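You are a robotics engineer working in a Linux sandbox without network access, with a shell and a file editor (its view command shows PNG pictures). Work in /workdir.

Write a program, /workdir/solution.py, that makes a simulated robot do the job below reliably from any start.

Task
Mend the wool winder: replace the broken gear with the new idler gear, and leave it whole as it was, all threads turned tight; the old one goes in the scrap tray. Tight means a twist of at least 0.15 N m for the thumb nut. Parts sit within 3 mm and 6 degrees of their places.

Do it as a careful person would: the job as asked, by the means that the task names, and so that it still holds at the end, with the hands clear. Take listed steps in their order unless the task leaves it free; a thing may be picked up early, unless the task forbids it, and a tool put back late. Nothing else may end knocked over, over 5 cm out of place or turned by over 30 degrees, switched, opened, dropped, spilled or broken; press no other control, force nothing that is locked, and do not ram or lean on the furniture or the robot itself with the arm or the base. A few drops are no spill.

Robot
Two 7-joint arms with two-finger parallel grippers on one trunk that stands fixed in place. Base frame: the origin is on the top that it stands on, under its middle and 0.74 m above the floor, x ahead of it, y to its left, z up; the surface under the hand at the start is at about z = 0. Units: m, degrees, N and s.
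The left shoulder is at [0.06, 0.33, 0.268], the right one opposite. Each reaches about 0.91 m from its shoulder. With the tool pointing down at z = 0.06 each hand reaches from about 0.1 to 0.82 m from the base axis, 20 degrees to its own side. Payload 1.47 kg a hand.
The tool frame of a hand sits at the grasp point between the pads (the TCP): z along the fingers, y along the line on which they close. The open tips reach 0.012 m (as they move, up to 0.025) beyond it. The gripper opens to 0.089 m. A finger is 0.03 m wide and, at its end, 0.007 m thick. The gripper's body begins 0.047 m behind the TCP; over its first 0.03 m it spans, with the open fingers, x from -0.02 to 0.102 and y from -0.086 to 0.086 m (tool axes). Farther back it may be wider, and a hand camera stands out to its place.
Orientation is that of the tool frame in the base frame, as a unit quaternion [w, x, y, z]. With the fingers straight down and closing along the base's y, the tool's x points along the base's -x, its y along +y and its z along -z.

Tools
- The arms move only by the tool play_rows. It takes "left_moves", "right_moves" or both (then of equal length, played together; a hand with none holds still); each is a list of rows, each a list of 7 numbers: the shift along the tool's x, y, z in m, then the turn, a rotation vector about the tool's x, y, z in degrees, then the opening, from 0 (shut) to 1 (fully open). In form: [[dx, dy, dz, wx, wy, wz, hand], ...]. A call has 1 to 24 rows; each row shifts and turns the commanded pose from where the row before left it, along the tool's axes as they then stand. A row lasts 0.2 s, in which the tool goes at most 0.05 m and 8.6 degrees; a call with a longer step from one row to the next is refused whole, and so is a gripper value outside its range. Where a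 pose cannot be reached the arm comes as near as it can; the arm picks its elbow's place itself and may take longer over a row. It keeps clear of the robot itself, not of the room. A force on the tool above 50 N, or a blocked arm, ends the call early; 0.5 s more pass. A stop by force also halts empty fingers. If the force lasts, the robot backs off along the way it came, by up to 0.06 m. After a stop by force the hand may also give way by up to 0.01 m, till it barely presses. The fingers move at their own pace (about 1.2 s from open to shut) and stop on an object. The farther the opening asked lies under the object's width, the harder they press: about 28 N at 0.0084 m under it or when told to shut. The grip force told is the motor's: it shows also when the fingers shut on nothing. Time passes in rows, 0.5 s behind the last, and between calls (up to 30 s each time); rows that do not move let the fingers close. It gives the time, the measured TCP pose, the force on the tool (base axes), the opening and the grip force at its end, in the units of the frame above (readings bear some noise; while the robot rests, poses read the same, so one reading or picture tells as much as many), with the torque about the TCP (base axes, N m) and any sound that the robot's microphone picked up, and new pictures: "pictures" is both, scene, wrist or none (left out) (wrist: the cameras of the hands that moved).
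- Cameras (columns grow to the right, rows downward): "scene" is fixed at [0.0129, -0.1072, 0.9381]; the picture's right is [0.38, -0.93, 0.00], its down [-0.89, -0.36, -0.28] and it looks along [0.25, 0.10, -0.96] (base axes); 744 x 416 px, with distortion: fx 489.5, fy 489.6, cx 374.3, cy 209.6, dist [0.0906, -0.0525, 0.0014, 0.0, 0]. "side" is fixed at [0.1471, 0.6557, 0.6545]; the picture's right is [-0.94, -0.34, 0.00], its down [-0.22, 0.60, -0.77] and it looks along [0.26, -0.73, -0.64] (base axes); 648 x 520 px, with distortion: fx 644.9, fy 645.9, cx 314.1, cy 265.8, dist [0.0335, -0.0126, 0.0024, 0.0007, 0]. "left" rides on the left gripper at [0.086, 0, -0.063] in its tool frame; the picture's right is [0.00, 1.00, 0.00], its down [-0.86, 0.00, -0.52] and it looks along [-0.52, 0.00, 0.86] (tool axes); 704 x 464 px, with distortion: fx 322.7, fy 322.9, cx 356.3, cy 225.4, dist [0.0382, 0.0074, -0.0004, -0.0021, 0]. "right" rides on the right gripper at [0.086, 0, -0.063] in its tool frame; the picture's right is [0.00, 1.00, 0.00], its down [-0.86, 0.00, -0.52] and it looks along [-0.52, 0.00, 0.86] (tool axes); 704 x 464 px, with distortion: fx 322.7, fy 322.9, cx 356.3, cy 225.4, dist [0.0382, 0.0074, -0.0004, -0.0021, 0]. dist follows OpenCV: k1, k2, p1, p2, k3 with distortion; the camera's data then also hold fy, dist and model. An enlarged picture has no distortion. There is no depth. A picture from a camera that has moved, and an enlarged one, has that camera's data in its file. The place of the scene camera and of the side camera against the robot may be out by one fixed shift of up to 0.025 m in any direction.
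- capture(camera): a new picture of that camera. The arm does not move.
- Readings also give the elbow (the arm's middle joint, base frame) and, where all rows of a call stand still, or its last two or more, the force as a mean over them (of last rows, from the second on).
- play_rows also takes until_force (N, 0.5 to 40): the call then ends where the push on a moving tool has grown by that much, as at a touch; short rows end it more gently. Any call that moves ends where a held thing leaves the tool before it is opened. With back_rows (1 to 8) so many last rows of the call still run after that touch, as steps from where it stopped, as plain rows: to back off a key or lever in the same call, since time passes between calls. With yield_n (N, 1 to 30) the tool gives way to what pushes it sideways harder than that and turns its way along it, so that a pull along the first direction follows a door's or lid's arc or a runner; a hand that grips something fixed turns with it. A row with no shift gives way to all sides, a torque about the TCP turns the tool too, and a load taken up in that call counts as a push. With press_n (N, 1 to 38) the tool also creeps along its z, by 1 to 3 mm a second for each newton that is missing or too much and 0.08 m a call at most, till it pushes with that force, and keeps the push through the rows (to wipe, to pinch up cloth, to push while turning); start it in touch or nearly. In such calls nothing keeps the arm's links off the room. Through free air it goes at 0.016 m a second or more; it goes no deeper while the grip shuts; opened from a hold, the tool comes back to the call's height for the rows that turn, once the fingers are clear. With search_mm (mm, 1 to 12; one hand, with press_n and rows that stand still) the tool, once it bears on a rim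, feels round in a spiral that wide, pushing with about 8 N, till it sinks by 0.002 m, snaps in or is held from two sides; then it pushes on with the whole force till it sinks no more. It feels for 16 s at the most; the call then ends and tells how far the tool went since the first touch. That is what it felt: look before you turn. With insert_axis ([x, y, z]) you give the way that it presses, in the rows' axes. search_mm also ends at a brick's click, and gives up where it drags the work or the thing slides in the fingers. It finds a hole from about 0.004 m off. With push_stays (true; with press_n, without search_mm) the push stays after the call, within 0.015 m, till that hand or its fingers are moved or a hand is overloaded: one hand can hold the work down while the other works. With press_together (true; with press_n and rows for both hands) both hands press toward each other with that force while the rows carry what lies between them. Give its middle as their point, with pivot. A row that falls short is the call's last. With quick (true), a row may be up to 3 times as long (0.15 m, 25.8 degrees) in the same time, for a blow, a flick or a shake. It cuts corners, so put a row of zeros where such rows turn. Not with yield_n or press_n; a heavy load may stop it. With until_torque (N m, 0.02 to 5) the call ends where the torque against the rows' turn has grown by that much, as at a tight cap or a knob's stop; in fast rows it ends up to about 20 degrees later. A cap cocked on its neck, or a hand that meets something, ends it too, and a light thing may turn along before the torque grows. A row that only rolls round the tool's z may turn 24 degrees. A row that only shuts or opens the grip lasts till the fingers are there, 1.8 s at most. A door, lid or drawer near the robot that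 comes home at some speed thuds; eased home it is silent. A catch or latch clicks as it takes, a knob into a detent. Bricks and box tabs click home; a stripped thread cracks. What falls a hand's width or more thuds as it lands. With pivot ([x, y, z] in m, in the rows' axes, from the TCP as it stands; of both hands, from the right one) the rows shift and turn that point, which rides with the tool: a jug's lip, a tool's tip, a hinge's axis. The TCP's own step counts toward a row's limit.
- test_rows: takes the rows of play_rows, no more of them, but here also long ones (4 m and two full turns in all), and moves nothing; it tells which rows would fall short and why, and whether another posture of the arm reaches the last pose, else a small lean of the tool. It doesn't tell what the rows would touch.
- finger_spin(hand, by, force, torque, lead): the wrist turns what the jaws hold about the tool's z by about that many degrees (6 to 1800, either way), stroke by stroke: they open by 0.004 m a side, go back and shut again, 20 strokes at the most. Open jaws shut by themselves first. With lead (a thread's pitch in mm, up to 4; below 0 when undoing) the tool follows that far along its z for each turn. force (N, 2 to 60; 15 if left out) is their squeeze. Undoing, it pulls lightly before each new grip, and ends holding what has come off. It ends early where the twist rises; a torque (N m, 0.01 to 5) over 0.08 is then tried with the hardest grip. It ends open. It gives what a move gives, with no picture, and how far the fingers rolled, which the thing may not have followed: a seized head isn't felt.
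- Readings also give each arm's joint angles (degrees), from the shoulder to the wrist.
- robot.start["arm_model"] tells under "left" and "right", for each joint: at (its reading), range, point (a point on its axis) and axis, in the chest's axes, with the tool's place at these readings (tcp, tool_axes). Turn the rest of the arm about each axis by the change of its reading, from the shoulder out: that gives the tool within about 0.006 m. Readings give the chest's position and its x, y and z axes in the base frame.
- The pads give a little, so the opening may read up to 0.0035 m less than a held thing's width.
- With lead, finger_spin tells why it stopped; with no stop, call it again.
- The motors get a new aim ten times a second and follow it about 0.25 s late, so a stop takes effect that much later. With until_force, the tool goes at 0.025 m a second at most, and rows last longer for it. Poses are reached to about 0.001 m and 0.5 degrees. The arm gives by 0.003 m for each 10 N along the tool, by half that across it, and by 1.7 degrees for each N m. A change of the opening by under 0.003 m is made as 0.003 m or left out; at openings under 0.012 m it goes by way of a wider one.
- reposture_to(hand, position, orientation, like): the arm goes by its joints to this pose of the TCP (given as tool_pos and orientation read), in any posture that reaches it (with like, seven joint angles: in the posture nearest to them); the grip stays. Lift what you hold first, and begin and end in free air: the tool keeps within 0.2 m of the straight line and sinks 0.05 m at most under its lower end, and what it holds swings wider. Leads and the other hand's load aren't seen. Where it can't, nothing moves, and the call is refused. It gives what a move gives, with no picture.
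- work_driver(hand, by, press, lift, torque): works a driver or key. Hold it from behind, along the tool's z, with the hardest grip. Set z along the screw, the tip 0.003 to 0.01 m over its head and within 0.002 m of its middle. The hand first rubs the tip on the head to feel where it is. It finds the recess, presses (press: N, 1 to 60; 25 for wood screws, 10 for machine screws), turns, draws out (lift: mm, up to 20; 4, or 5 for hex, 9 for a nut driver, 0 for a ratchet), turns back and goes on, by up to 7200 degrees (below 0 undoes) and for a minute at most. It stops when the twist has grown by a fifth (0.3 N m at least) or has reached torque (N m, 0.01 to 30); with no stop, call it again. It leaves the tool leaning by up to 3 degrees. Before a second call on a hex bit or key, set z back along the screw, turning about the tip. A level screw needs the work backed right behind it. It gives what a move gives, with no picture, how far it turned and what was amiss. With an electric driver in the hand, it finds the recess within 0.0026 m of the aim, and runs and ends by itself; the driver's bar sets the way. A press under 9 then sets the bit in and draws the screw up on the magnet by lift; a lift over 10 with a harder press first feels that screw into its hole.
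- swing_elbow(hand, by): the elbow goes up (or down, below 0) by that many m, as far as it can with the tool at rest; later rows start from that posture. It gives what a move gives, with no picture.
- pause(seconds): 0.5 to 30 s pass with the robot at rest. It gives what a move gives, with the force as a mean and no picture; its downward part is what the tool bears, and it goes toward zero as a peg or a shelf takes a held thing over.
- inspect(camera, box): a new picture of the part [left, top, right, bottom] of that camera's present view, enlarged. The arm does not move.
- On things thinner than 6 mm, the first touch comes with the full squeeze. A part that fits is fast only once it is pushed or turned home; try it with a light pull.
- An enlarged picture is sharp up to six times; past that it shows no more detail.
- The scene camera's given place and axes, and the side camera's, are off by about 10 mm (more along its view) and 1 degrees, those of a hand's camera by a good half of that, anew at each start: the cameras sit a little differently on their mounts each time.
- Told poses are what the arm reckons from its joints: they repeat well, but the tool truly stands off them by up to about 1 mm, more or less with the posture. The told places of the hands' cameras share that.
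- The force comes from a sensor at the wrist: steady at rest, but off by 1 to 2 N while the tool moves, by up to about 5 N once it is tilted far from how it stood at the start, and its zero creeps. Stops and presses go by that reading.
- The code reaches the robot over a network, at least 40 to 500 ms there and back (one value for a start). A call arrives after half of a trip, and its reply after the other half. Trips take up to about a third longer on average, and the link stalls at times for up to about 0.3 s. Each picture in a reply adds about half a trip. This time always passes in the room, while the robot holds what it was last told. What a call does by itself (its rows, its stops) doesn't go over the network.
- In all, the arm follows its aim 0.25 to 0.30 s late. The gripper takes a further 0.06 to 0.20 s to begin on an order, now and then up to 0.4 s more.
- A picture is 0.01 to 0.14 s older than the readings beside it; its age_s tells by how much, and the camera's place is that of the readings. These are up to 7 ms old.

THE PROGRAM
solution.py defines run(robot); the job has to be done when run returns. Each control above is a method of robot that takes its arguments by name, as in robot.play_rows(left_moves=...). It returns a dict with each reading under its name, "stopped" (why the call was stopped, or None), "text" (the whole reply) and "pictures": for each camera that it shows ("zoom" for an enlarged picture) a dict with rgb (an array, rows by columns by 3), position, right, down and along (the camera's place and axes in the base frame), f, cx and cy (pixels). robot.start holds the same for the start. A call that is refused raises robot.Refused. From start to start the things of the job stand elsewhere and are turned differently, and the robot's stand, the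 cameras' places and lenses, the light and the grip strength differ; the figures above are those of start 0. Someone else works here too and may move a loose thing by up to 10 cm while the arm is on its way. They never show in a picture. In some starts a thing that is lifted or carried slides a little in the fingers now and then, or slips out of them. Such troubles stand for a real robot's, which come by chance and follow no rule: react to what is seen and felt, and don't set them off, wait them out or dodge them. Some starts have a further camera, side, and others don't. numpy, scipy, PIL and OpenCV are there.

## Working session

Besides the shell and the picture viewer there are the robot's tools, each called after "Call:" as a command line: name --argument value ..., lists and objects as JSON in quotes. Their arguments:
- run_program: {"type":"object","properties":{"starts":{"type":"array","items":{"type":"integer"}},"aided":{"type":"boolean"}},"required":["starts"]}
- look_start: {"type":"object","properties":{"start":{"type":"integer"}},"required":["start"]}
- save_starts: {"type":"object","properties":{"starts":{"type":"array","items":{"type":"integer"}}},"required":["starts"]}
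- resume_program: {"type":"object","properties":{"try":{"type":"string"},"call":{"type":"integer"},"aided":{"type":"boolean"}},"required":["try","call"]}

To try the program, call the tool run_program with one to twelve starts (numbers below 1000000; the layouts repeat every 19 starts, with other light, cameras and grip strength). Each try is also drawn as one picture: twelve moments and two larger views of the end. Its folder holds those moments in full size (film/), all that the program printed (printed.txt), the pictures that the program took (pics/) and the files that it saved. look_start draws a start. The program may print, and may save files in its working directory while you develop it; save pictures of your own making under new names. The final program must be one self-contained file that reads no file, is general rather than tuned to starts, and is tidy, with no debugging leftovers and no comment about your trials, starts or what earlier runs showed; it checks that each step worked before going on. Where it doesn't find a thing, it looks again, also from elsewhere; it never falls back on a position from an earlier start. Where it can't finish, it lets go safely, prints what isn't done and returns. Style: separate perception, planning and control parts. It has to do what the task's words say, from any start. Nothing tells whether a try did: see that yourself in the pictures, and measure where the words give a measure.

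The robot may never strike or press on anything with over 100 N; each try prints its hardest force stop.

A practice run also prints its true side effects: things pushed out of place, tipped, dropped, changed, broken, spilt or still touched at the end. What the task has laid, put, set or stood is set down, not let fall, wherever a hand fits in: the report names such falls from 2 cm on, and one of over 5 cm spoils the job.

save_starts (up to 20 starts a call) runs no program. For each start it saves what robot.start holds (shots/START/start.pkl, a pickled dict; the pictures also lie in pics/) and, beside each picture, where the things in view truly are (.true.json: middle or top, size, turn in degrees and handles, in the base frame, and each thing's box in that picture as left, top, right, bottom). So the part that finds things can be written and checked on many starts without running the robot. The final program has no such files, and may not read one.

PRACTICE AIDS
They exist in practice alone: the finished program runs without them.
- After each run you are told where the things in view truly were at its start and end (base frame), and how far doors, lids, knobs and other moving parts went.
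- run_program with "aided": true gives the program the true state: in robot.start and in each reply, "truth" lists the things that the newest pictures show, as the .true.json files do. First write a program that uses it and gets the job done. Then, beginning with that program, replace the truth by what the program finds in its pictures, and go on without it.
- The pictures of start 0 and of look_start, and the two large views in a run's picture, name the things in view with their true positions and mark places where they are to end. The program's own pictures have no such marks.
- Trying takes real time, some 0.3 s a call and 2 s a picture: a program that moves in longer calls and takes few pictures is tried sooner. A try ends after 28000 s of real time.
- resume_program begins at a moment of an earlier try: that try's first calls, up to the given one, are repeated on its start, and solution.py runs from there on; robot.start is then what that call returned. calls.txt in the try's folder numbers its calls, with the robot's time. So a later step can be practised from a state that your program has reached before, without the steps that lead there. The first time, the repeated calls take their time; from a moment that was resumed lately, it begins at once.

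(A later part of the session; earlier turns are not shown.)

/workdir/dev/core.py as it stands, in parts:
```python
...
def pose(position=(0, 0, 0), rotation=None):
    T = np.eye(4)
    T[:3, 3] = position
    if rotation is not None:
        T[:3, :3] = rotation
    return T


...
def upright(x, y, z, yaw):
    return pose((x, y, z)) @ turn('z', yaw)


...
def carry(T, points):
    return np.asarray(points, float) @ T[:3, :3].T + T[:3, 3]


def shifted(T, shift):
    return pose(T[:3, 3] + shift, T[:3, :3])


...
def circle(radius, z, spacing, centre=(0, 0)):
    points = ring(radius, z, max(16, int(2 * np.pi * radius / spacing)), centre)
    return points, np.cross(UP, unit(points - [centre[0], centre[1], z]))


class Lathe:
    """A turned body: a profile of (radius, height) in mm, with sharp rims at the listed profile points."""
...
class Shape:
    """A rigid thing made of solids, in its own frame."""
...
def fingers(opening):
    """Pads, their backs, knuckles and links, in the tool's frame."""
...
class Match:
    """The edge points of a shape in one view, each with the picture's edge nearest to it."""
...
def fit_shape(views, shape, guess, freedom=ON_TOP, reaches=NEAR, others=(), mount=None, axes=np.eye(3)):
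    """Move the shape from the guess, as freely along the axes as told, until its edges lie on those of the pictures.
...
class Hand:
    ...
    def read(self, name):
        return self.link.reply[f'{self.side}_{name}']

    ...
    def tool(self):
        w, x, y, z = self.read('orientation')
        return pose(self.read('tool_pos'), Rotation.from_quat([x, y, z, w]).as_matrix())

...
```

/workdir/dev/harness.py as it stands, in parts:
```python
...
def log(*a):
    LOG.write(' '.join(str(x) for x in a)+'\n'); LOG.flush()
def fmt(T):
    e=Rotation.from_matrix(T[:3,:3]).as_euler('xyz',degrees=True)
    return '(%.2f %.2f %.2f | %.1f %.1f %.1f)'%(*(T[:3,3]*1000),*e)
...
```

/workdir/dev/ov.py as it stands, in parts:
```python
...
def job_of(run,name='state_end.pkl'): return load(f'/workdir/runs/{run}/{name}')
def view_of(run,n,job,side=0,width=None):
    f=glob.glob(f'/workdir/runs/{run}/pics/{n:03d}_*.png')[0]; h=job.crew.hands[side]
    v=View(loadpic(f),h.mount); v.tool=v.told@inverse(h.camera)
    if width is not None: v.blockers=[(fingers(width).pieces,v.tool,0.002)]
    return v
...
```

```bash
cd /workdir; cat > dev/bias.py <<'EOF'
import re,sys,glob,numpy as np
np.set_printoptions(suppress=True,precision=1,linewidth=200)
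pat=sys.argv[1] if len(sys.argv)>1 else '032'
res={}
for f in sorted(glob.glob(f'/workdir/runs/{pat}_*/log.txt')):
    L=open(f).read().split('\n'); run=f.split('/')[-2]
    wt=None
    for i,l in enumerate(L):
        if l.strip().startswith('rec winder OK') and 'TRUE' in l and wt is None: wt=np.array(re.search(r'TRUE \[([^\]]*)\]',l).group(1).split(),float)
        if 'sight_load' in l and 'rec ' in L[i+1] and 'TRUE' in L[i+1] and 'fit winder' in L[i+3]:
            r=L[i+1]; name=re.search(r'rec (.*?) (OK|NO)',r).group(1)
            mid=np.array(re.search(r'mid \[([^\]]*)\]',r).group(1).split(),float); tr=np.array(re.search(r'TRUE \[([^\]]*)\]',r).group(1).split(),float)
            d=np.array(re.search(r' d \[([^\]]*)\]',r).group(1).split(),float)
            w=np.array(re.search(r'winder \((.*?) \|',L[i+3]).group(1).split(),float)
            res.setdefault(name,[]).append((run,mid-tr-(w-[wt[0],wt[1],0]),d[:3],w-[wt[0],wt[1],0]))
for n,v in res.items():
    a=np.array([x[1] for x in v]); d=np.array([x[2] for x in v])
    print(n,len(v),'err mean',a.mean(0),'sd',a.std(0),'| d mean',d.mean(0),'sd',d.std(0))
    if n in sys.argv[2:]:
        for x in v: print('   ',*x)
EOF
python3 dev/bias.py 032 "thumb nut" cone
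```

```text
new gear 11 err mean [0.  0.2 0.6] sd [0.3 0.3 0.3] | d mean [0.3 0.7 0.6] sd [0.7 0.5 0.3]
bridge plate 11 err mean [-0.   0.1  0.6] sd [0.3 0.6 0.4] | d mean [0.1 0.2 0.7] sd [0.6 0.9 1.3]
thumb nut 26 err mean [-0.   1.   1.6] sd [0.3 0.8 0.7] | d mean [0.7 0.5 1.2] sd [0.7 1.2 0.6]
    032_start10 [-0.4  1.2  2. ] [-0.3  3.1  1.9] [-0.2  0.4 -0.1]
    032_start11 [0.2 0.5 0.7] [1.9 0.6 0.6] [ 1.9 -0.4 -0.1]
    032_start11 [0.4 1.2 1.8] [2.1 0.  0.6] [ 2.1 -0.3  0.3]
    032_start11 [-0.1  0.8  1. ] [ 2.1 -0.9  1.3] [ 2.1 -0.3  0.2]
    032_start11 [-0.5  0.7  1.3] [ 2.2 -0.6  0.5] [ 2.2 -0.4  0.3]
    032_start14 [0.1 0.7 1.8] [-0.2  0.6  2.1] [ 0.2 -0.4  0.7]
    032_start16 [ 0.1 -0.4  0.4] [-0.4  1.1  1.1] [-0.6 -0.1  0.5]
    032_start16 [0.5 1.2 1.6] [-0.2  1.9  1.3] [-0.5 -0.   0.3]
    032_start17 [0.2 0.1 1.1] [0.  1.8 1.1] [0.3 0.7 0. ]
    032_start2 [-0.1  0.1  0.7] [0.6 1.8 0.9] [ 0.4  0.5 -0.1]
    032_start4 [-0.1  0.8  1.4] [-0.1  1.4  1. ] [-0.7 -0.2 -0.3]
    032_start5 [ 0.4 -0.9 -0.1] [ 0.5 -0.3  0.8] [ 1.4 -0.3  0.3]
    032_start6 [0.3 0.9 1.2] [0.4 1.  0.7] [ 0.3 -1.1 -0.3]
    032_start7 [-0.   2.1  1.9] [0.7 2.8 2.5] [ 1. -1.  0.]
    032_start7 [0.1 1.6 2.8] [0.5 0.7 1.8] [ 0.8 -0.9 -0. ]
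    032_start7 [-0.3  1.4  2.6] [0.6 0.8 1.6] [ 0.9 -0.8 -0.1]
    032_start7 [-0.3  1.9  2.4] [0.6 1.2 1.4] [ 0.9 -0.6  0.3]
    032_start7 [-0.2  2.2  2.3] [ 0.3 -1.3  1.9] [ 0.7 -0.7 -0. ]
    032_start7 [-0.   2.2  2.5] [ 0.3 -0.3  0.3] [ 0.9 -0.9  0.1]
    032_start7 [-0.6  2.   2.6] [0.4 0.8 2.1] [ 0.9 -0.8 -0.2]
    032_start9 [-0.7  0.2  1.2] [0.9 0.6 1.1] [ 1.2 -1.  -0. ]
    032_start9 [-0.   1.3  2.1] [ 0.9 -0.9  1.5] [ 0.9 -1.   0.2]
    032_start9 [-0.3 -0.1  0.7] [ 1.1 -1.2  0.3] [ 0.8 -1.   0.4]
    032_start9 [0.  0.9 1.8] [ 0.9 -0.5  0.8] [ 0.8 -1.   0.5]
    032_start9 [0.3 0.7 0.9] [ 0.7 -0.8 -0.1] [ 0.8 -0.8  0.3]
    032_start9 [-0.   1.8  1.9] [ 0.9 -0.5  1.8] [ 0.7 -0.9  0.5]
crank 9 err mean [0.2 0.3 0.6] sd [0.4 0.7 0.2] | d mean [-0.   0.3  0.6] sd [0.4 0.3 0.3]
cone 10 err mean [-0.1  0.6  1.2] sd [0.3 0.4 0.8] | d mean [-0.1  0.4 -0.5] sd [0.4 1.1 3.6]
    032_start10 [-0.   0.8  1.3] [-0.8  0.2  0.7] [-0.6 -0.1 -0. ]
    032_start14 [-0.5  0.3  0.6] [-0.1  0.8  1.3] [ 0.5 -0.7  0.5]
    032_start16 [0.3 0.7 3.5] [ -0.6   3.1 -11.1] [-0.5 -0.   0.4]
    032_start16 [-0.4  0.1  1.4] [ 0.  -1.3 -0.9] [-0.8 -0.2  0.4]
    032_start16 [ 0.2 -0.   0.8] [-0.4  0.2  0.7] [-0.8 -0.1  0.1]
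    032_start17 [-0.3  1.1  0.6] [-0.4 -0.4  0.6] [ 0.3  0.2 -0.1]
    032_start2 [-0.4  0.6  1.3] [0.4 0.2 1. ] [0.6 0.5 0.1]
    032_start4 [-0.3  0.7  1.3] [-0.1  0.6  1.4] [-0.9  0.   0.1]
    032_start5 [-0.   0.4  1.1] [0.5 0.2 0.8] [ 1.2 -0.2  0.3]
    032_start6 [0.2 1.  0.7] [0.3 0.4 0.5] [ 0.4 -0.6  0.2]
```

```bash
cd /workdir; cat dev/ov.py; ls runs/032_start7/pics | head -100 | tr '\n' ' '; grep -n "" runs/032_start7/calls.txt | sed -n '200,208p' | cut -c1-150; sed -n '/^class Lathe/,/^class /p' dev/p2_solids.py
```

```text
import sys,pickle; sys.path.insert(0,'/workdir/dev')
from tools import *; from core import *; import core
from harness import fmt,load
np.set_printoptions(suppress=True,precision=2,linewidth=200)
def job_of(run,name='state_end.pkl'): return load(f'/workdir/runs/{run}/{name}')
def view_of(run,n,job,side=0,width=None):
    f=glob.glob(f'/workdir/runs/{run}/pics/{n:03d}_*.png')[0]; h=job.crew.hands[side]
    v=View(loadpic(f),h.mount); v.tool=v.told@inverse(h.camera)
    if width is not None: v.blockers=[(fingers(width).pieces,v.tool,0.002)]
    return v
def wire(im,v,pieces,T,scale=1,col=(255,255,0)):
    for p in pieces:
        px=(v.project(carry(T,p.corners))+.5)*scale-.5
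        cv2.polylines(im,[cv2.convexHull(np.int32(px*16))],True,col,1,cv2.LINE_AA,4)
000_left.json 000_left.png 000_right.json 000_right.png 000_scene.json 000_scene.png 000_side.json 000_side.png 009_right.json 009_right.png 012_right.json 012_right.png 016_right.json 016_right.png 020_right.json 020_right.png 024_right.json 024_right.png 029_right.json 029_right.png 030_zoom.json 030_zoom.png 031_zoom.json 031_zoom.png 037_right.json 037_right.png 038_zoom.json 038_zoom.png 039_scene.json 039_scene.png 044_zoom.json 044_zoom.png 058_zoom.json 058_zoom.png 059_scene.json 059_scene.png 062_zoom.json 062_zoom.png 075_zoom.json 075_zoom.png 077_scene.json 077_scene.png 080_zoom.json 080_zoom.png 155_zoom.json 155_zoom.png 156_scene.json 156_scene.png 159_zoom.json 159_zoom.png 170_zoom.json 170_zoom.png 171_scene.json 171_scene.png 174_zoom.json 174_zoom.png 181_zoom.json 181_zoom.png 187_zoom.json 187_zoom.png 188_zoom.json 188_zoom.png 189_scene.json 189_scene.png 193_zoom.json 193_zoom.png 195_zoom.json 195_zoom.png 200_zoom.json 200_zoom.png 202_zoom.json 202_zoom.png 209_zoom.json 209_zoom.png 210_scene.json 210_scene.png 213_zoom.json 213_zoom.png 215_zoom.json 215_zoom.png 220_zoom.json 220_zoom.png 221_zoom.json 221_zoom.png 228_zoom.json 228_zoom.png 229_scene.json 229_scene.png 233_zoom.json 233_zoom.png 235_zoom.json 235_zoom.png 240_zoom.json 240_zoom.png 241_zoom.json 241_zoom.png 255_right.json 255_right.png 256_zoom.json 256_zoom.png 200:200 424.2 s inspect
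201:201 426.0 s play_rows
202:202 427.8 s play_rows
203:203 428.1 s test_rows
204:204 431.0 s play_rows
205:205 431.3 s inspect
206:206 431.8 s inspect
207:207 433.2 s play_rows
208:208 434.7 s play_rows
class Lathe:
    """A turned body: a profile of (radius, height) in mm, with sharp rims at the listed profile points."""

    def __init__(self, profile, rims=()):
        self.profile = np.array(profile, float) * MM
        self.rings = [(circle(r, z, np.clip(r / 10, 0.7 * MM, 1.5 * MM)), i in rims)
                      for i, (r, z) in enumerate(self.profile)]
        self.spans = [(a, b) for a, b in zip(self.profile, self.profile[1:]) if b[1] > a[1]]
        self.pieces = [Convex(ring(*a, 16), ring(*b, 16)) for a, b in self.spans]

    def edges(self, eye):
        return self._rims(eye) + self._flanks(eye)

    def _rims(self, eye):
        """Sharp rims, and the stretches of the others where the surface turns away from the eye."""
        slopes = np.vstack([(1, 0), np.diff(self.profile, axis=0), (-1, 0)])
        found = []
        for ((points, directions), sharp), below, above in zip(self.rings, slopes, slopes[1:]):
            outward = ((eye - points)[:, :2] * unit(points[:, :2])).sum(axis=1)
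            facing = [dz * outward > dr * (eye[2] - points[0, 2]) for dr, dz in (below, above)]
            bulges = below[0] * above[1] > below[1] * above[0]
            keep = sharp | (bulges & (facing[0] != facing[1]))
            found.append((points[keep], directions[keep]))
        return found

    def _flanks(self, eye):
        found = []
        for (r0, z0), (r1, z1) in self.spans:
            grazing = (r0 + (r1 - r0) / (z1 - z0) * (eye[2] - z0)) / max(np.hypot(eye[0], eye[1]), 1e-9)
            count = int(np.hypot(r1 - r0, z1 - z0) / (1.5 * MM))
            if abs(grazing) < 0.95 and count:
                for a in np.arctan2(eye[1], eye[0]) + np.arccos(grazing) * np.array([1, -1]):
                    start = np.array([r0 * np.cos(a), r0 * np.sin(a), z0])
                    span = np.array([r1 * np.cos(a), r1 * np.sin(a), z1]) - start
                    found.append((start + np.outer((np.arange(count) + 0.5) / count, span),
                                  np.tile(unit(span), (count, 1))))
        return found


class Slab:
```

```bash
cd /workdir; cat dev/tools.py | head -40; cat > dev/t15.py <<'EOF'
from ov import *
job=job_of('032_start7','state08.pkl')
v=view_of('032_start7',240,job,0,0.024)
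nut=job.bench.parts[2]
T=upright(.316,-.00082,.077,164.6)
f=fit_shape([v],nut.shape,T,IN_FINGERS,NEAR,axes=v.tool[:3,:3]); print(fmt(f.pose),f.score)
im=v.rgb.copy()
m=Match(v,nut.shape,f.pose,[],0.0007)
for p in m.pixels: cv2.circle(im,tuple(np.int32(p*16)),20,(0,0,255),-1,cv2.LINE_AA,4)
cv2.imwrite('/workdir/dev/m.png',im[:,:,::-1])
EOF
cd dev; python3 t15.py
```

```text
import json,cv2,numpy as np,glob
def loadpic(f):
    d=json.load(open(f[:-4]+'.json'))
    d={k:(np.array(v) if isinstance(v,list) else v) for k,v in d.items()}
    d['rgb']=cv2.imread(f)[:,:,::-1].copy(); return d
def rect(view,O,U,V,ur,vr,res,grid=10):
    us=np.arange(ur[0],ur[1],res); vs=np.arange(vr[1],vr[0],-res)
    uu,vv=np.meshgrid(us,vs)
    P=np.array(O)+(uu[...,None]*np.array(U)+vv[...,None]*np.array(V))*0.001
    px=view.project(P.reshape(-1,3)).reshape(*uu.shape,2).astype(np.float32)
    im=cv2.remap(view.rgb[:,:,::-1].copy(),px[...,0],px[...,1],cv2.INTER_CUBIC)
    im=np.clip(255*(im/255.)**0.7,0,255).astype(np.uint8)
    ov=im.copy()
    for u in range(int(np.ceil(ur[0]/grid))*grid,int(ur[1]),grid):
        x=int(round((u-ur[0])/res)); cv2.line(ov,(x,0),(x,im.shape[0]),(255,255,0),1)
    for v in range(int(np.ceil(vr[0]/grid))*grid,int(vr[1]),grid):
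        y=int(round((vr[1]-v)/res)); cv2.line(ov,(0,y),(im.shape[1],y),(255,255,0),1)
    im=cv2.addWeighted(im,0.7,ov,0.3,0)
    for u in range(int(np.ceil(ur[0]/grid))*grid,int(ur[1]),grid):
        cv2.putText(im,str(u),(int((u-ur[0])/res)-10,12),0,0.38,(0,255,255),1)
    for v in range(int(np.ceil(vr[0]/grid))*grid,int(vr[1]),grid):
        cv2.putText(im,str(v),(0,int((vr[1]-v)/res)+4),0,0.38,(0,255,255),1)
    return im
def overlay(view,items,scale=1.0,reach=0.7):
    import core
    im=view.rgb[:,:,::-1].copy()
    im=np.clip(255*(im/255.)**0.75,0,255).astype(np.uint8)
    if scale!=1: im=cv2.resize(im,None,fx=scale,fy=scale,interpolation=cv2.INTER_CUBIC)
    for i,(shape,T) in enumerate(items):
        m=core.Match(view,shape,T,[it for j,it in enumerate(items) if j!=i],reach*0.001)
        for p,o,s in zip(m.pixels,m.offsets,m.strength):
            q=((p+0.5)*scale-0.5)*16
            cv2.circle(im,(int(q[0]),int(q[1])),12,(0,255,0) if s>0.5 and abs(o)<2.5*m.noise else (255,0,255),-1,cv2.LINE_AA,4)
    return im
def tip(w): return float(np.interp(w,[0,0.022,0.032,0.05,0.07,0.0888],[0.0242,0.0249,0.0248,0.0228,0.0183,0.0123]))
def fingers_of(pic,w):
    import core
    cam=core.View(pic).told
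    a=np.radians(31.05)
    M=core.pose((0.086,0,-0.063),np.array([[0,1,0],[-np.cos(a),0,-np.sin(a)],[-np.sin(a),0,np.cos(a)]]).T)
(315.99 -0.39 77.33 | -0.9 -0.3 164.6) 0.8521249600382914
```

View /workdir/dev/m.png

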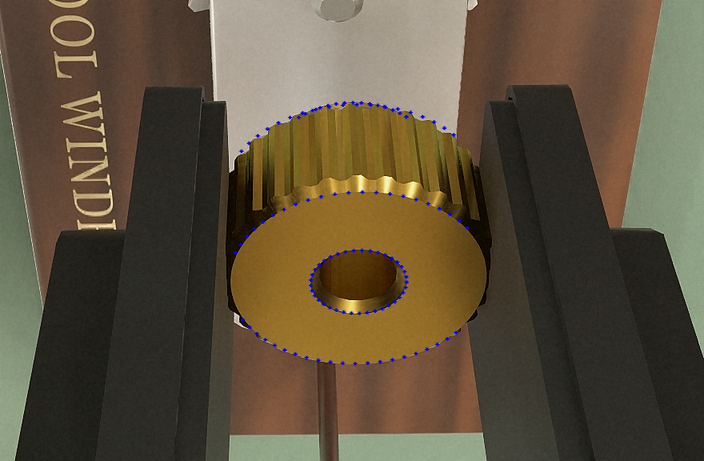

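```bash
cd /workdir; cat >> dev/ov.py <<'EOF'
import re
def picmap(run):
    calls=[int(l.split()[0]) for l in open(f'/workdir/runs/{run}/calls.txt') if l.split() and l.split()[0].isdigit() and l.split()[-1] in('inspect','capture')]
    pics=sorted(int(f.split('/')[-1].split('_')[0]) for f in glob.glob(f'/workdir/runs/{run}/pics/*.png')); pics=[p for p in pics if p]
    return dict(zip(calls[-len(pics):],pics))
def call_view(run,call,job,side=0,width=None): return view_of(run,picmap(run)[call],job,side,width)
def nums(pat,l): return np.array(re.search(pat,l).group(1).replace('|',' ').split(),float)
def unfmt(l):
    v=nums(r'\(([^)]*\|[^)]*)\)',l); return pose(v[:3]/1000,Rotation.from_euler('xyz',v[3:],degrees=True).as_matrix())
EOF
cat > dev/t15.py <<'EOF'
from ov import *
cases=[]
for f in sorted(glob.glob('/workdir/runs/032_*/log.txt')):
    L=open(f).read().split('\n'); run=f.split('/')[-2]; wt=None; job=job_of(run)
    for i,l in enumerate(L):
        if l.strip().startswith('rec winder OK') and wt is None: wt=nums(r'TRUE \[([^\]]*)\]',l)
        if 'sight_load' in l and 'rec thumb nut' in L[i+1] and 'fit winder' in L[i+3]:
            call=int(l.split()[0][1:]); T=unfmt(L[i+1]); tr=nums(r'TRUE \[([^\]]*)\]',L[i+1]); w=unfmt(L[i+3])[:3,3]*1000
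            wd=[float(re.search(r' w ([\d.]+)/',x).group(1)) for x in L[i-4:i] if ' w ' in x][-1]
            d=nums(r' d \[([^\]]*)\]',L[i+1])
            cases.append((call_view(run,call,job,0,wd/1000),shifted(T,-d[:3]/1000),tr+w-[wt[0],wt[1],0],wd/1000))
print('prior',np.mean([carry(T,(0,0,.00695))*1000-tr for v,T,tr,w in cases],0),np.std([carry(T,(0,0,.00695))*1000-tr for v,T,tr,w in cases],0))
for margin in (0.001,0,-0.0005):
  for R,r,rims in ((12.05,11.26,(0,2,4,5)),(12.05,11.26,(0,4,5)),(12.05,11.4,(0,2,4,5)),(12.25,11.4,(0,2,4,5))):
    S=Shape(Lathe([(7.7, 0), (7.7, 4.7), (R, 4.7), (R, 12.8), (r, 13.9), (4.15, 13.9)], rims))
    E=[];sc=[]
    for v,T,tr,w in cases:
        v.blockers=[(fingers(round(w,3)).pieces,v.tool,margin)]
        f=fit_shape([v],S,T,IN_FINGERS,NEAR,axes=v.tool[:3,:3]); E.append(carry(f.pose,S.middle)*1000-tr); sc.append(f.score)
    print(margin,R,r,rims,np.mean(E,0),np.std(E,0),np.abs(E).max(0),'%.2f'%np.mean(sc))
EOF
cd dev; python3 t15.py
```

```text
prior [-0.7   0.48  0.38] [0.82 1.41 0.67]
0.001 12.05 11.26 (0, 2, 4, 5) [-0.04  1.03  1.61] [0.3  0.8  0.71] [0.69 2.25 2.81] 0.85
0.001 12.05 11.26 (0, 4, 5) [-0.04  1.04  1.62] [0.3  0.8  0.71] [0.69 2.25 2.81] 0.85
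0.001 12.05 11.4 (0, 2, 4, 5) [-0.03  0.79  1.33] [0.3  0.95 0.9 ] [0.7  2.24 2.73] 0.84
0.001 12.25 11.4 (0, 2, 4, 5) [-0.03  0.24  0.88] [0.3  0.88 0.8 ] [0.72 2.11 2.47] 0.84
0 12.05 11.26 (0, 2, 4, 5) [-0.03  0.78  1.4 ] [0.3  0.72 0.64] [0.71 2.   2.69] 0.83
0 12.05 11.26 (0, 4, 5) [-0.03  0.79  1.41] [0.3  0.73 0.66] [0.71 2.01 2.69] 0.83
0 12.05 11.4 (0, 2, 4, 5) [-0.02  0.12  0.78] [0.3  0.91 0.78] [0.72 2.01 2.66] 0.81
0 12.25 11.4 (0, 2, 4, 5) [-0.02 -0.26  0.47] [0.3  0.67 0.63] [0.76 1.29 1.83] 0.83
-0.0005 12.05 11.26 (0, 2, 4, 5) [-0.04  0.69  1.32] [0.3  0.71 0.61] [0.71 1.98 2.67] 0.83
-0.0005 12.05 11.26 (0, 4, 5) [-0.04  0.7   1.33] [0.3  0.72 0.62] [0.71 1.94 2.64] 0.83
-0.0005 12.05 11.4 (0, 2, 4, 5) [-0.03  0.07  0.74] [0.3  0.9  0.78] [0.72 1.93 2.59] 0.81
-0.0005 12.25 11.4 (0, 2, 4, 5) [-0.03 -0.32  0.41] [0.29 0.86 0.75] [0.76 1.85 2.15] 0.83
```

```bash
cd /workdir; cat > dev/seg.sh <<'EOF'
# usage: seg.sh run from to [exclude] [width]
awk -v a=$2 -v b=$3 '/^#[0-9]+/{n=substr($1,2)+0} n>=a&&n<=b' /workdir/runs/$1/log.txt | grep -vE "${4:-inspect|every row is in reach}" | sed -E 's/ +/ /g; s/ fits ([0-9]+) / f\1 /; s/take_upright\/take\///; s/approach\/travel\///; s/-0\.0 /0 /g; s/ TRUE / T/; s/right hand out of reach.*/OOR/' | cut -c1-${5:-190}
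EOF
echo s5; sh dev/seg.sh 032_start5 168 174 "inspect|every row|TRUTH"; sh dev/seg.sh 032_start5 296 325;
```

```text
s5
#168 322s scrap/go r (164.30 -180.20 90.30 | 0.2 0.3 -29.9) F [-0.1 0. -1.1] Tz 0.010 w 49.5/25 j3 -36 j7 -71
#169 324s scrap/raise_elbow r (164.30 -180.30 90.10 | 0.2 0.3 -30.1) F [ 0.3 0.2 -0.9] Tz 0.010 w 49.5/24 j3 -34 j7 -72 OOR
 rec scrap tray NO (164.05 -182.72 0.00 | 0.0 0 63.3) d [-0.64 -2.29 0. -0. 0. 0.16] score 0.44 n 149 tint 0.99 f1 0.0s mid [ 164.05 -182.72 9. ] T[ 162. -181. 9.] yaw -117.0 tilt 0
#171 scrap/confirm/look capture right 
 cand scrap tray [(162, -183, 60), (67, -324, 82)] 0.1s
 rec scrap tray OK (161.29 -181.30 0.00 | 0.0 0.0 63.2) d [-1.01 1.51 0. 0. 0. 3.22] score 0.60 n 153 tint 0.83 f1 0.0s mid [ 161.29 -181.3 9. ] T[ 162. -181. 9.] yaw -117.0 tilt 0
PRINT Setback: the scrap tray was moved.
#173 say capture scene 
#174 say capture right 
#297 598s fit/pick_up/go r (162.90 -44.20 86.90 | -0.4 -0.2 -90.0) F [-0.4 0. 0.1] Tz -0.010 w 37.5/0 j3 33 j7 -33
 rec crank OK (163.12 -43.58 0.00 | 0.0 0 90.0) d [-0.16 0.11 0. 0. 0. -0.05] score 0.86 n 271 tint 0.69 f1 0.1s mid [163.12 -30.03 19.25] T[162. -30. 19.] yaw -90.0 tilt 0
#299 602s fit/pick_up/come_down/go r (164.10 -43.30 27.10 | 0.2 0 -90.0) F [-0.4 -0.2 -0.3] Tz -0.010 w 37.5/0 j3 37 j7 -26
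 rec crank OK (163.31 -44.06 0.00 | 0.0 0.0 90.0) d [ 0.19 -0.48 0. -0. 0. -0.01] score 0.90 n 216 tint 0.71 f1 0.1s mid [163.31 -30.51 19.25] T[162. -30. 19.] yaw -90.0 tilt 0
#301 604s fit/pick_up/close_on/set_opening r (164.20 -43.20 27.20 | 0.2 0 -90.0) F [-0.3 -0.1 -0.2] Tz -0.010 w 21.9/27 j3 37 j7 -26
#302 606s fit/pick_up/lift r (163.50 -43.10 41.70 | 0.2 0 -90.0) F [-0.1 -0.1 -0.6] Tz -0.010 w 21.9/26 j3 36 j7 -29
 rank 1 of 1 ('r (266.37 45.82 85.20 | 0.2 0.0 -90.0) pen 0.0 str 0.0', '') 0.0s
#304 609s fit/go r (266.50 45.00 115.00 | 0.2 0.2 -89.8) F [-0.6 -0.2 -0.3] Tz -0.010 w 21.9/26 j3 32 j7 -28
 rec crank OK (267.00 44.55 88.28 | -0.1 0.3 91.8) d [ 0.41 0.3 0.48 -0.55 -0.07 1.63] score 0.85 n 186 tint 0.64 f1 0.0s mid [266.53 58.2 107.46] T[265. 58. 107.] yaw -88.0 tilt 0
 fit winder (266.30 -2.85 0.11 | -0.1 0.0 89.9) score 0.80 n 177 mount 
#307 611s fit/go r (266.10 45.60 112.70 | 0 0.6 -91.5) F [-0.4 -0.2 -0.4] Tz 0.000 w 21.9/26 j3 32 j7 -26
#308 612s fit r (265.70 46.30 101.60 | 0 0.6 -91.9) F [ 0.2 -0.2 0.1] Tz 0.000 w 21.9/26 j3 32 j7 -25
#309 614s fit/feel_down r (266.40 46.40 94.20 | 0 0.6 -91.9) F [0.1 0. 0.1] Tz -0.010 w 21.9/26 j3 31 j7 -24 TOUCH
#310 616s fit/feel_down r (266.60 46.70 94.30 | 0 0.6 -91.9) F [ 0.1 -0.1 0.1] Tz 0.000 w 21.9/26 j3 31 j7 -24 TOUCH
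#311 617s fit/feel_down r (266.10 46.60 94.40 | 0 0.6 -91.9) F [0. 0.4 0.8] Tz 0.000 w 21.9/26 j3 31 j7 -24 TOUCH
PRINT Setback: the crank stops 9 mm above its seat.
#312 620s back_off/lift r (265.80 46.60 134.30 | 0 0.6 -91.9) F [-0.2 0.1 -0.4] Tz -0.010 w 21.9/26 j3 32 j7 -28
 rank 1 of 1 ('r (266.00 45.28 84.72 | 0.1 0.5 -91.6) pen 0.5 str 0.0', '') 0.0s
#314 621s fit/go r (265.80 45.40 113.60 | 0 0.6 -91.5) F [-0.2 0.3 0.4] Tz 0.000 w 21.9/26 j3 32 j7 -27
 rec crank OK (266.46 45.57 87.21 | 0.1 0 90.4) d [ 0.29 0.44 0.34 -0.08 -0.03 0.23] score 0.85 n 184 tint 0.64 f1 0.0s mid [266.4 59.11 106.47] T[265. 59. 106.] yaw -90.0 tilt 0
 fit winder (266.56 -2.79 0.10 | -0.1 0.0 90.0) score 0.79 n 173 mount 
#317 623s fit/go r (266.00 45.70 112.30 | 0.2 0.2 -91.9) F [ 0.2 0.2 -0.1] Tz 0.000 w 21.9/26 j3 32 j7 -25
#318 625s fit r (266.00 45.60 101.50 | 0.2 0.2 -91.9) F [-0.1 -0.5 -0.1] Tz 0.000 w 21.9/27 j3 32 j7 -24
#319 628s fit/feel_down r (266.50 45.60 86.70 | 0.2 0.2 -91.9) F [-0.1 -0.2 0.8] Tz 0.000 w 21.9/27 j3 31 j7 -23 TOUCH
#320 630s fit/click_on r (266.50 45.60 86.60 | 0.2 0.2 -91.9) F [-0.5 -0.8 3. ] Tz 0.000 w 21.9/26 j3 31 j7 -23
#321 631s fit/click_on r (266.60 45.90 86.50 | 0.2 0.1 -91.9) F [-1.4 -2.3 7.5] Tz 0.000 w 21.9/27 j3 31 j7 -23
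#322 632s fit/click_on r (266.40 45.90 86.40 | 0.2 0.2 -91.9) F [-1. -2.7 9.4] Tz 0.000 w 21.9/26 j3 31 j7 -23
#323 634s fit/click_on r (266.70 46.10 86.30 | 0.4 0.2 -91.9) F [-2.2 -3.1 13.2] Tz 0.000 w 21.9/26 j3 31 j7 -23
#324 635s fit/click_on r (266.50 45.80 85.10 | 0.4 0.4 -91.9) F [-3. -4.3 16. ] Tz -0.010 w 21.9/26 j3 31 j7 -23 heard: snap
#325 636s fit/click_on/relax r (266.20 45.30 85.40 | 0.6 0.6 -91.9) F [0.4 0.5 3.8] Tz 0.000 w 21.9/26 j3 31 j7 -23
```

```bash
cd /workdir; echo s16; sh dev/seg.sh 032_start16 430 470; echo s4;  sh dev/seg.sh 032_start4 302 312
```

```text
s16
#431 925s fit/pick_up/go r (197.70 10.60 127.70 | 0.1 0.1 -90.4) F [-0.4 -0.1 -0.3] Tz -0.010 w 51.2/0 j3 38 j7 -31
 rec cone OK (197.67 10.92 0.00 | 0.0 0.0 89.6) d [-0.05 -0.04 0. -0. 0. 0.15] score 0.84 n 318 tint 0.86 f1 0.1s mid [197.64 6.57 48.31] T[198. 7. 48.] yaw -90.0 tilt 0
#433 929s fit/pick_up/come_down/go r (197.70 11.50 68.60 | 0.1 0.1 -90.4) F [-0.4 0.1 0.3] Tz -0.010 w 51.2/0 j3 41 j7 -24
 rec cone OK (197.50 10.63 0.00 | 0.0 0.0 90.1) d [-0.17 -0.29 0. 0. -0. 0.43] score 0.72 n 327 tint 0.87 f1 0.1s mid [197.5 6.28 48.31] T[198. 7. 48.] yaw -90.0 tilt 0
#435 931s fit/pick_up/close_on/set_opening r (197.70 11.40 68.70 | 0.1 0.1 -90.4) F [-0.3 0. 0.5] Tz -0.010 w 35.6/25 j3 41 j7 -24
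#436 932s fit/pick_up/lift r (197.80 11.20 84.00 | 0.1 0.1 -90.4) F [-0.5 -0.1 -0.1] Tz -0.010 w 33.5/15 j3 40 j7 -26
 rank 1 of 1 ('r (364.71 -37.76 124.70 | 0.1 0.1 -90.3) pen 0.2 str 0.0', '') 0.0s
#438 936s fit/go r (365.30 -37.60 154.60 | 0.1 0.1 -90.4) F [-0.8 0.1 -0.1] Tz -0.010 w 33.5/17 j3 25 j7 -47
 rec cone OK (364.68 -35.26 74.77 | 0.1 -2.1 90.2) d [ -0.64 3.11 -11.13 2.09 0.12 0.14] score 0.73 n 282 tint 0.83 f5 0.1s mid [364.8 -41.37 122.9 ] T[365. -42. 119.] yaw -91.0 tilt 0
 fit winder (364.54 -3.04 0.43 | 0.0 0 90.0) score 0.80 n 347 mount 
#441 937s fit/go r (364.40 -37.60 163.80 | 0.3 -2.2 -90.4) F [-0.3 -0.1 -0.2] Tz -0.010 w 33.5/17 j3 25 j7 -45
#442 939s fit r (364.20 -38.30 153.00 | 0.3 -2.2 -90.5) F [ 0.1 -0.1 0. ] Tz 0.000 w 33.5/16 j3 25 j7 -45
#443 940s fit/feel_down r (364.40 -37.70 149.80 | 0.3 -2.2 -90.4) F [-0.1 -0.4 1. ] Tz 0.000 w 33.5/17 j3 25 j7 -45 TOUCH
#444 942s fit/feel_down r (364.60 -37.50 149.80 | 0.3 -2.2 -90.4) F [-0.1 0. 0.8] Tz 0.000 w 33.5/17 j3 25 j7 -44 TOUCH
#445 943s fit/feel_down r (364.50 -37.80 149.90 | 0.3 -2.2 -90.4) F [-0.3 0.1 1.1] Tz 0.000 w 33.5/17 j3 25 j7 -45 TOUCH
PRINT Setback: the cone stops 13 mm above its seat.
#446 946s back_off/lift r (364.10 -38.00 189.80 | 0.3 -2.2 -90.5) F [-0.4 0.2 0. ] Tz 0.010 w 33.5/17 j3 25 j7 -46
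 rank 1 of 1 ('r (365.18 -37.96 135.86 | 0.2 -2.0 -90.5) pen 0.2 str 0.0', '') 0.0s
#448 947s fit/go r (365.30 -38.40 165.20 | 0.1 -2.0 -90.3) F [0.1 0.4 0.4] Tz 0.000 w 33.5/17 j3 25 j7 -46
 rec cone OK (364.67 -40.30 84.44 | 0.1 0.7 90.4) d [ 0. -1.3 -0.9 -0.7 -0.03 0.08] score 0.79 n 276 tint 0.86 f1 0.0s mid [364.79 -44.05 132.81] T[366. -44. 131.] yaw -91.0 tilt 3
 fit winder (364.18 -3.16 0.43 | 0.0 0 90.0) score 0.81 n 356 mount 
#451 949s fit/go r (364.60 -37.50 164.80 | 0.3 -1.1 -90.9) F [-0.1 -0.2 0.1] Tz 0.000 w 33.5/17 j3 25 j7 -46
#452 950s fit r (364.80 -37.70 153.60 | 0.3 -1.3 -90.9) F [0.2 0.4 0.2] Tz 0.010 w 33.5/17 j3 25 j7 -45
#453 954s fit/feel_down r (365.40 -37.30 141.00 | 0.3 -1.2 -91.0) F [0.2 0.6 1.2] Tz 0.000 w 33.5/17 j3 25 j7 -45 TOUCH
#454 955s fit/feel_down r (365.50 -37.20 141.00 | 0.3 -1.3 -91.0) F [-0.1 0.4 1.2] Tz 0.010 w 33.5/16 j3 25 j7 -45 TOUCH
#455 957s fit/feel_down r (365.40 -37.60 141.00 | 0.3 -1.2 -90.9) F [0.3 0.6 1.1] Tz 0.000 w 33.5/17 j3 25 j7 -45 TOUCH
PRINT Setback: the cone stops 3 mm above its seat.
#456 959s back_off/lift r (364.60 -38.00 180.80 | 0.3 -1.2 -90.9) F [ 0.3 -0.1 -0.1] Tz 0.000 w 33.5/17 j3 25 j7 -46
 rank 811 of 960 ('r (174.51 23.24 80.78 | 0.2 -1.3 -90.9) pen -1.7 str 0.0', '') 0.2s
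#458 963s back_off/set_down/go r (174.30 23.00 121.30 | 0.3 -1.2 -90.7) F [-0.1 0.2 0.1] Tz 0.000 w 33.5/16 j3 41 j7 -24
#459 964s back_off/set_down/lower r (174.00 23.00 91.90 | 0.2 -1.3 -90.7) F [0.1 0.1 0.2] Tz 0.010 w 33.5/17 j3 42 j7 -21
#460 967s back_off/set_down/lower/feel_down r (174.20 23.60 84.00 | 0.3 -1.2 -90.7) F [0.1 0.3 1. ] Tz 0.010 w 33.5/17 j3 43 j7 -20 TOUCH
#461 968s back_off/set_down/lower/feel_down r (174.20 23.60 84.00 | 0.3 -1.2 -90.7) F [0. 0.2 0.9] Tz 0.010 w 33.5/17 j3 43 j7 -20 TOUCH
#462 970s back_off/set_down/lower/feel_down r (174.30 23.70 84.00 | 0.3 -1.2 -90.7) F [0. 0.3 0.9] Tz 0.020 w 33.5/17 j3 43 j7 -20 TOUCH
#463 971s back_off/set_down/lower/let_go r (174.30 23.70 83.90 | 0.2 -1.3 -90.7) F [0.1 0.2 0.5] Tz 0.010 w 42.4/0 j3 43 j7 -20
#464 974s back_off/set_down/lower/let_go/lift r (174.10 23.40 144.10 | 0.3 -1.2 -90.7) F [0. 0.4 0.4] Tz -0.010 w 42.4/0 j3 39 j7 -26
 rec cone OK (173.93 22.84 0.00 | 0.0 0.0 88.6) d [-0.08 0.49 0. -0. 0. -1.24] score 0.82 n 306 tint 0.87 f1 0.1s mid [173.83 18.49 48.31] T[174. 19. 48.] yaw -91.0 tilt 0
 rank 260 of 432 ('r (173.94 23.10 68.47 | 0 0.0 -91.4) pen 0.0 str 0.0', (-1, 0)) 0.1s
#467 976s fit/pick_up/go r (174.50 22.90 128.00 | -0.2 0 -91.5) F [0.1 0.6 0.4] Tz 0.000 w 51.2/0 j3 40 j7 -26
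 rec cone OK (173.90 23.00 0.00 | 0.0 0.0 88.8) d [-0.03 0.16 0. -0. 0. 0.23] score 0.84 n 317 tint 0.86 f1 0.1s mid [173.81 18.65 48.31] T[174. 19. 48.] yaw -91.0 tilt 0
#469 980s fit/pick_up/come_down/go r (173.60 23.10 68.20 | -0.2 0 -91.5) F [0.1 0.2 0.4] Tz 0.000 w 51.2/0 j3 42 j7 -18
 rec cone OK (173.87 23.09 0.00 | 0.0 0.0 89.1) d [-0.03 0.09 0. 0. -0. 0.27] score 0.81 n 331 tint 0.84 f1 0.1s mid [173.8 18.74 48.31] T[174. 19. 48.] yaw -91.0 tilt 0
s4
#302 fit/pick_up/confirm/look capture right 
 cand cone [(383, 217, 90)] 0.4s
 rec cone OK (387.70 217.61 0.91 | -3.8 -0.4 78.6) d [ 2.54 0.32 0.91 0.04 -3.81 -11.43] score 0.91 n 326 tint 0.79 f1 0.1s mid [383.65 213.64 49.08] T[386. 213. 48.] yaw -90.0 tilt 0
 rank 52 of 432 ('l (387.99 217.67 68.47 | 0.0 0.0 78.6) pen 4.0 str 0.1', (1, 0)) 0.1s
#305 607s fit/pick_up/approach/park/travel/go r (282.40 -445.10 398.30 | -0.2 -0.2 -169.6) F [ 0. 0.2 -0.2] Tz 0.000 w 51.1/0 j3 -16 j7 -22
#306 609s fit/pick_up/approach/park/travel/go r (274.90 -522.30 398.80 | -0.2 -0.2 -179.5) F [0.1 0.3 0.1] Tz 0.000 w 51.1/0 j3 -24 j7 -23
PRINT Setback: the right hand fell short of its goal.
 rank 52 of 432 ('l (387.99 217.67 68.47 | 0.0 0.0 78.6) pen 4.0 str 0.1', (1, 0)) 0.1s
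#308 615s fit/pick_up/go l (388.90 217.40 128.90 | 0.1 -0.1 78.9) F [-0.4 -0.8 -0.4] Tz 0.010 w 50.8/0 j3 23 j7 -89
 rank 12 of 12 ('l (144.04 -82.65 319.10 | 0 0.0 -9.8) pen 0.0 str 0.2', '') 0.0s
#310 620s fit/pick_up/calibrate/go l (141.70 -80.40 318.80 | -0.4 -0.3 -10.2) F [-0.5 -0.9 -0.3] Tz 0.010 w 88.9/0 j3 44 j7 -123
#311 fit/pick_up/calibrate/look capture left 
 rank 12 of 12 ('l (285.20 -223.51 319.10 | 0.0 0 100.2) pen 2.0 str 0.4', '') 0.0s
```

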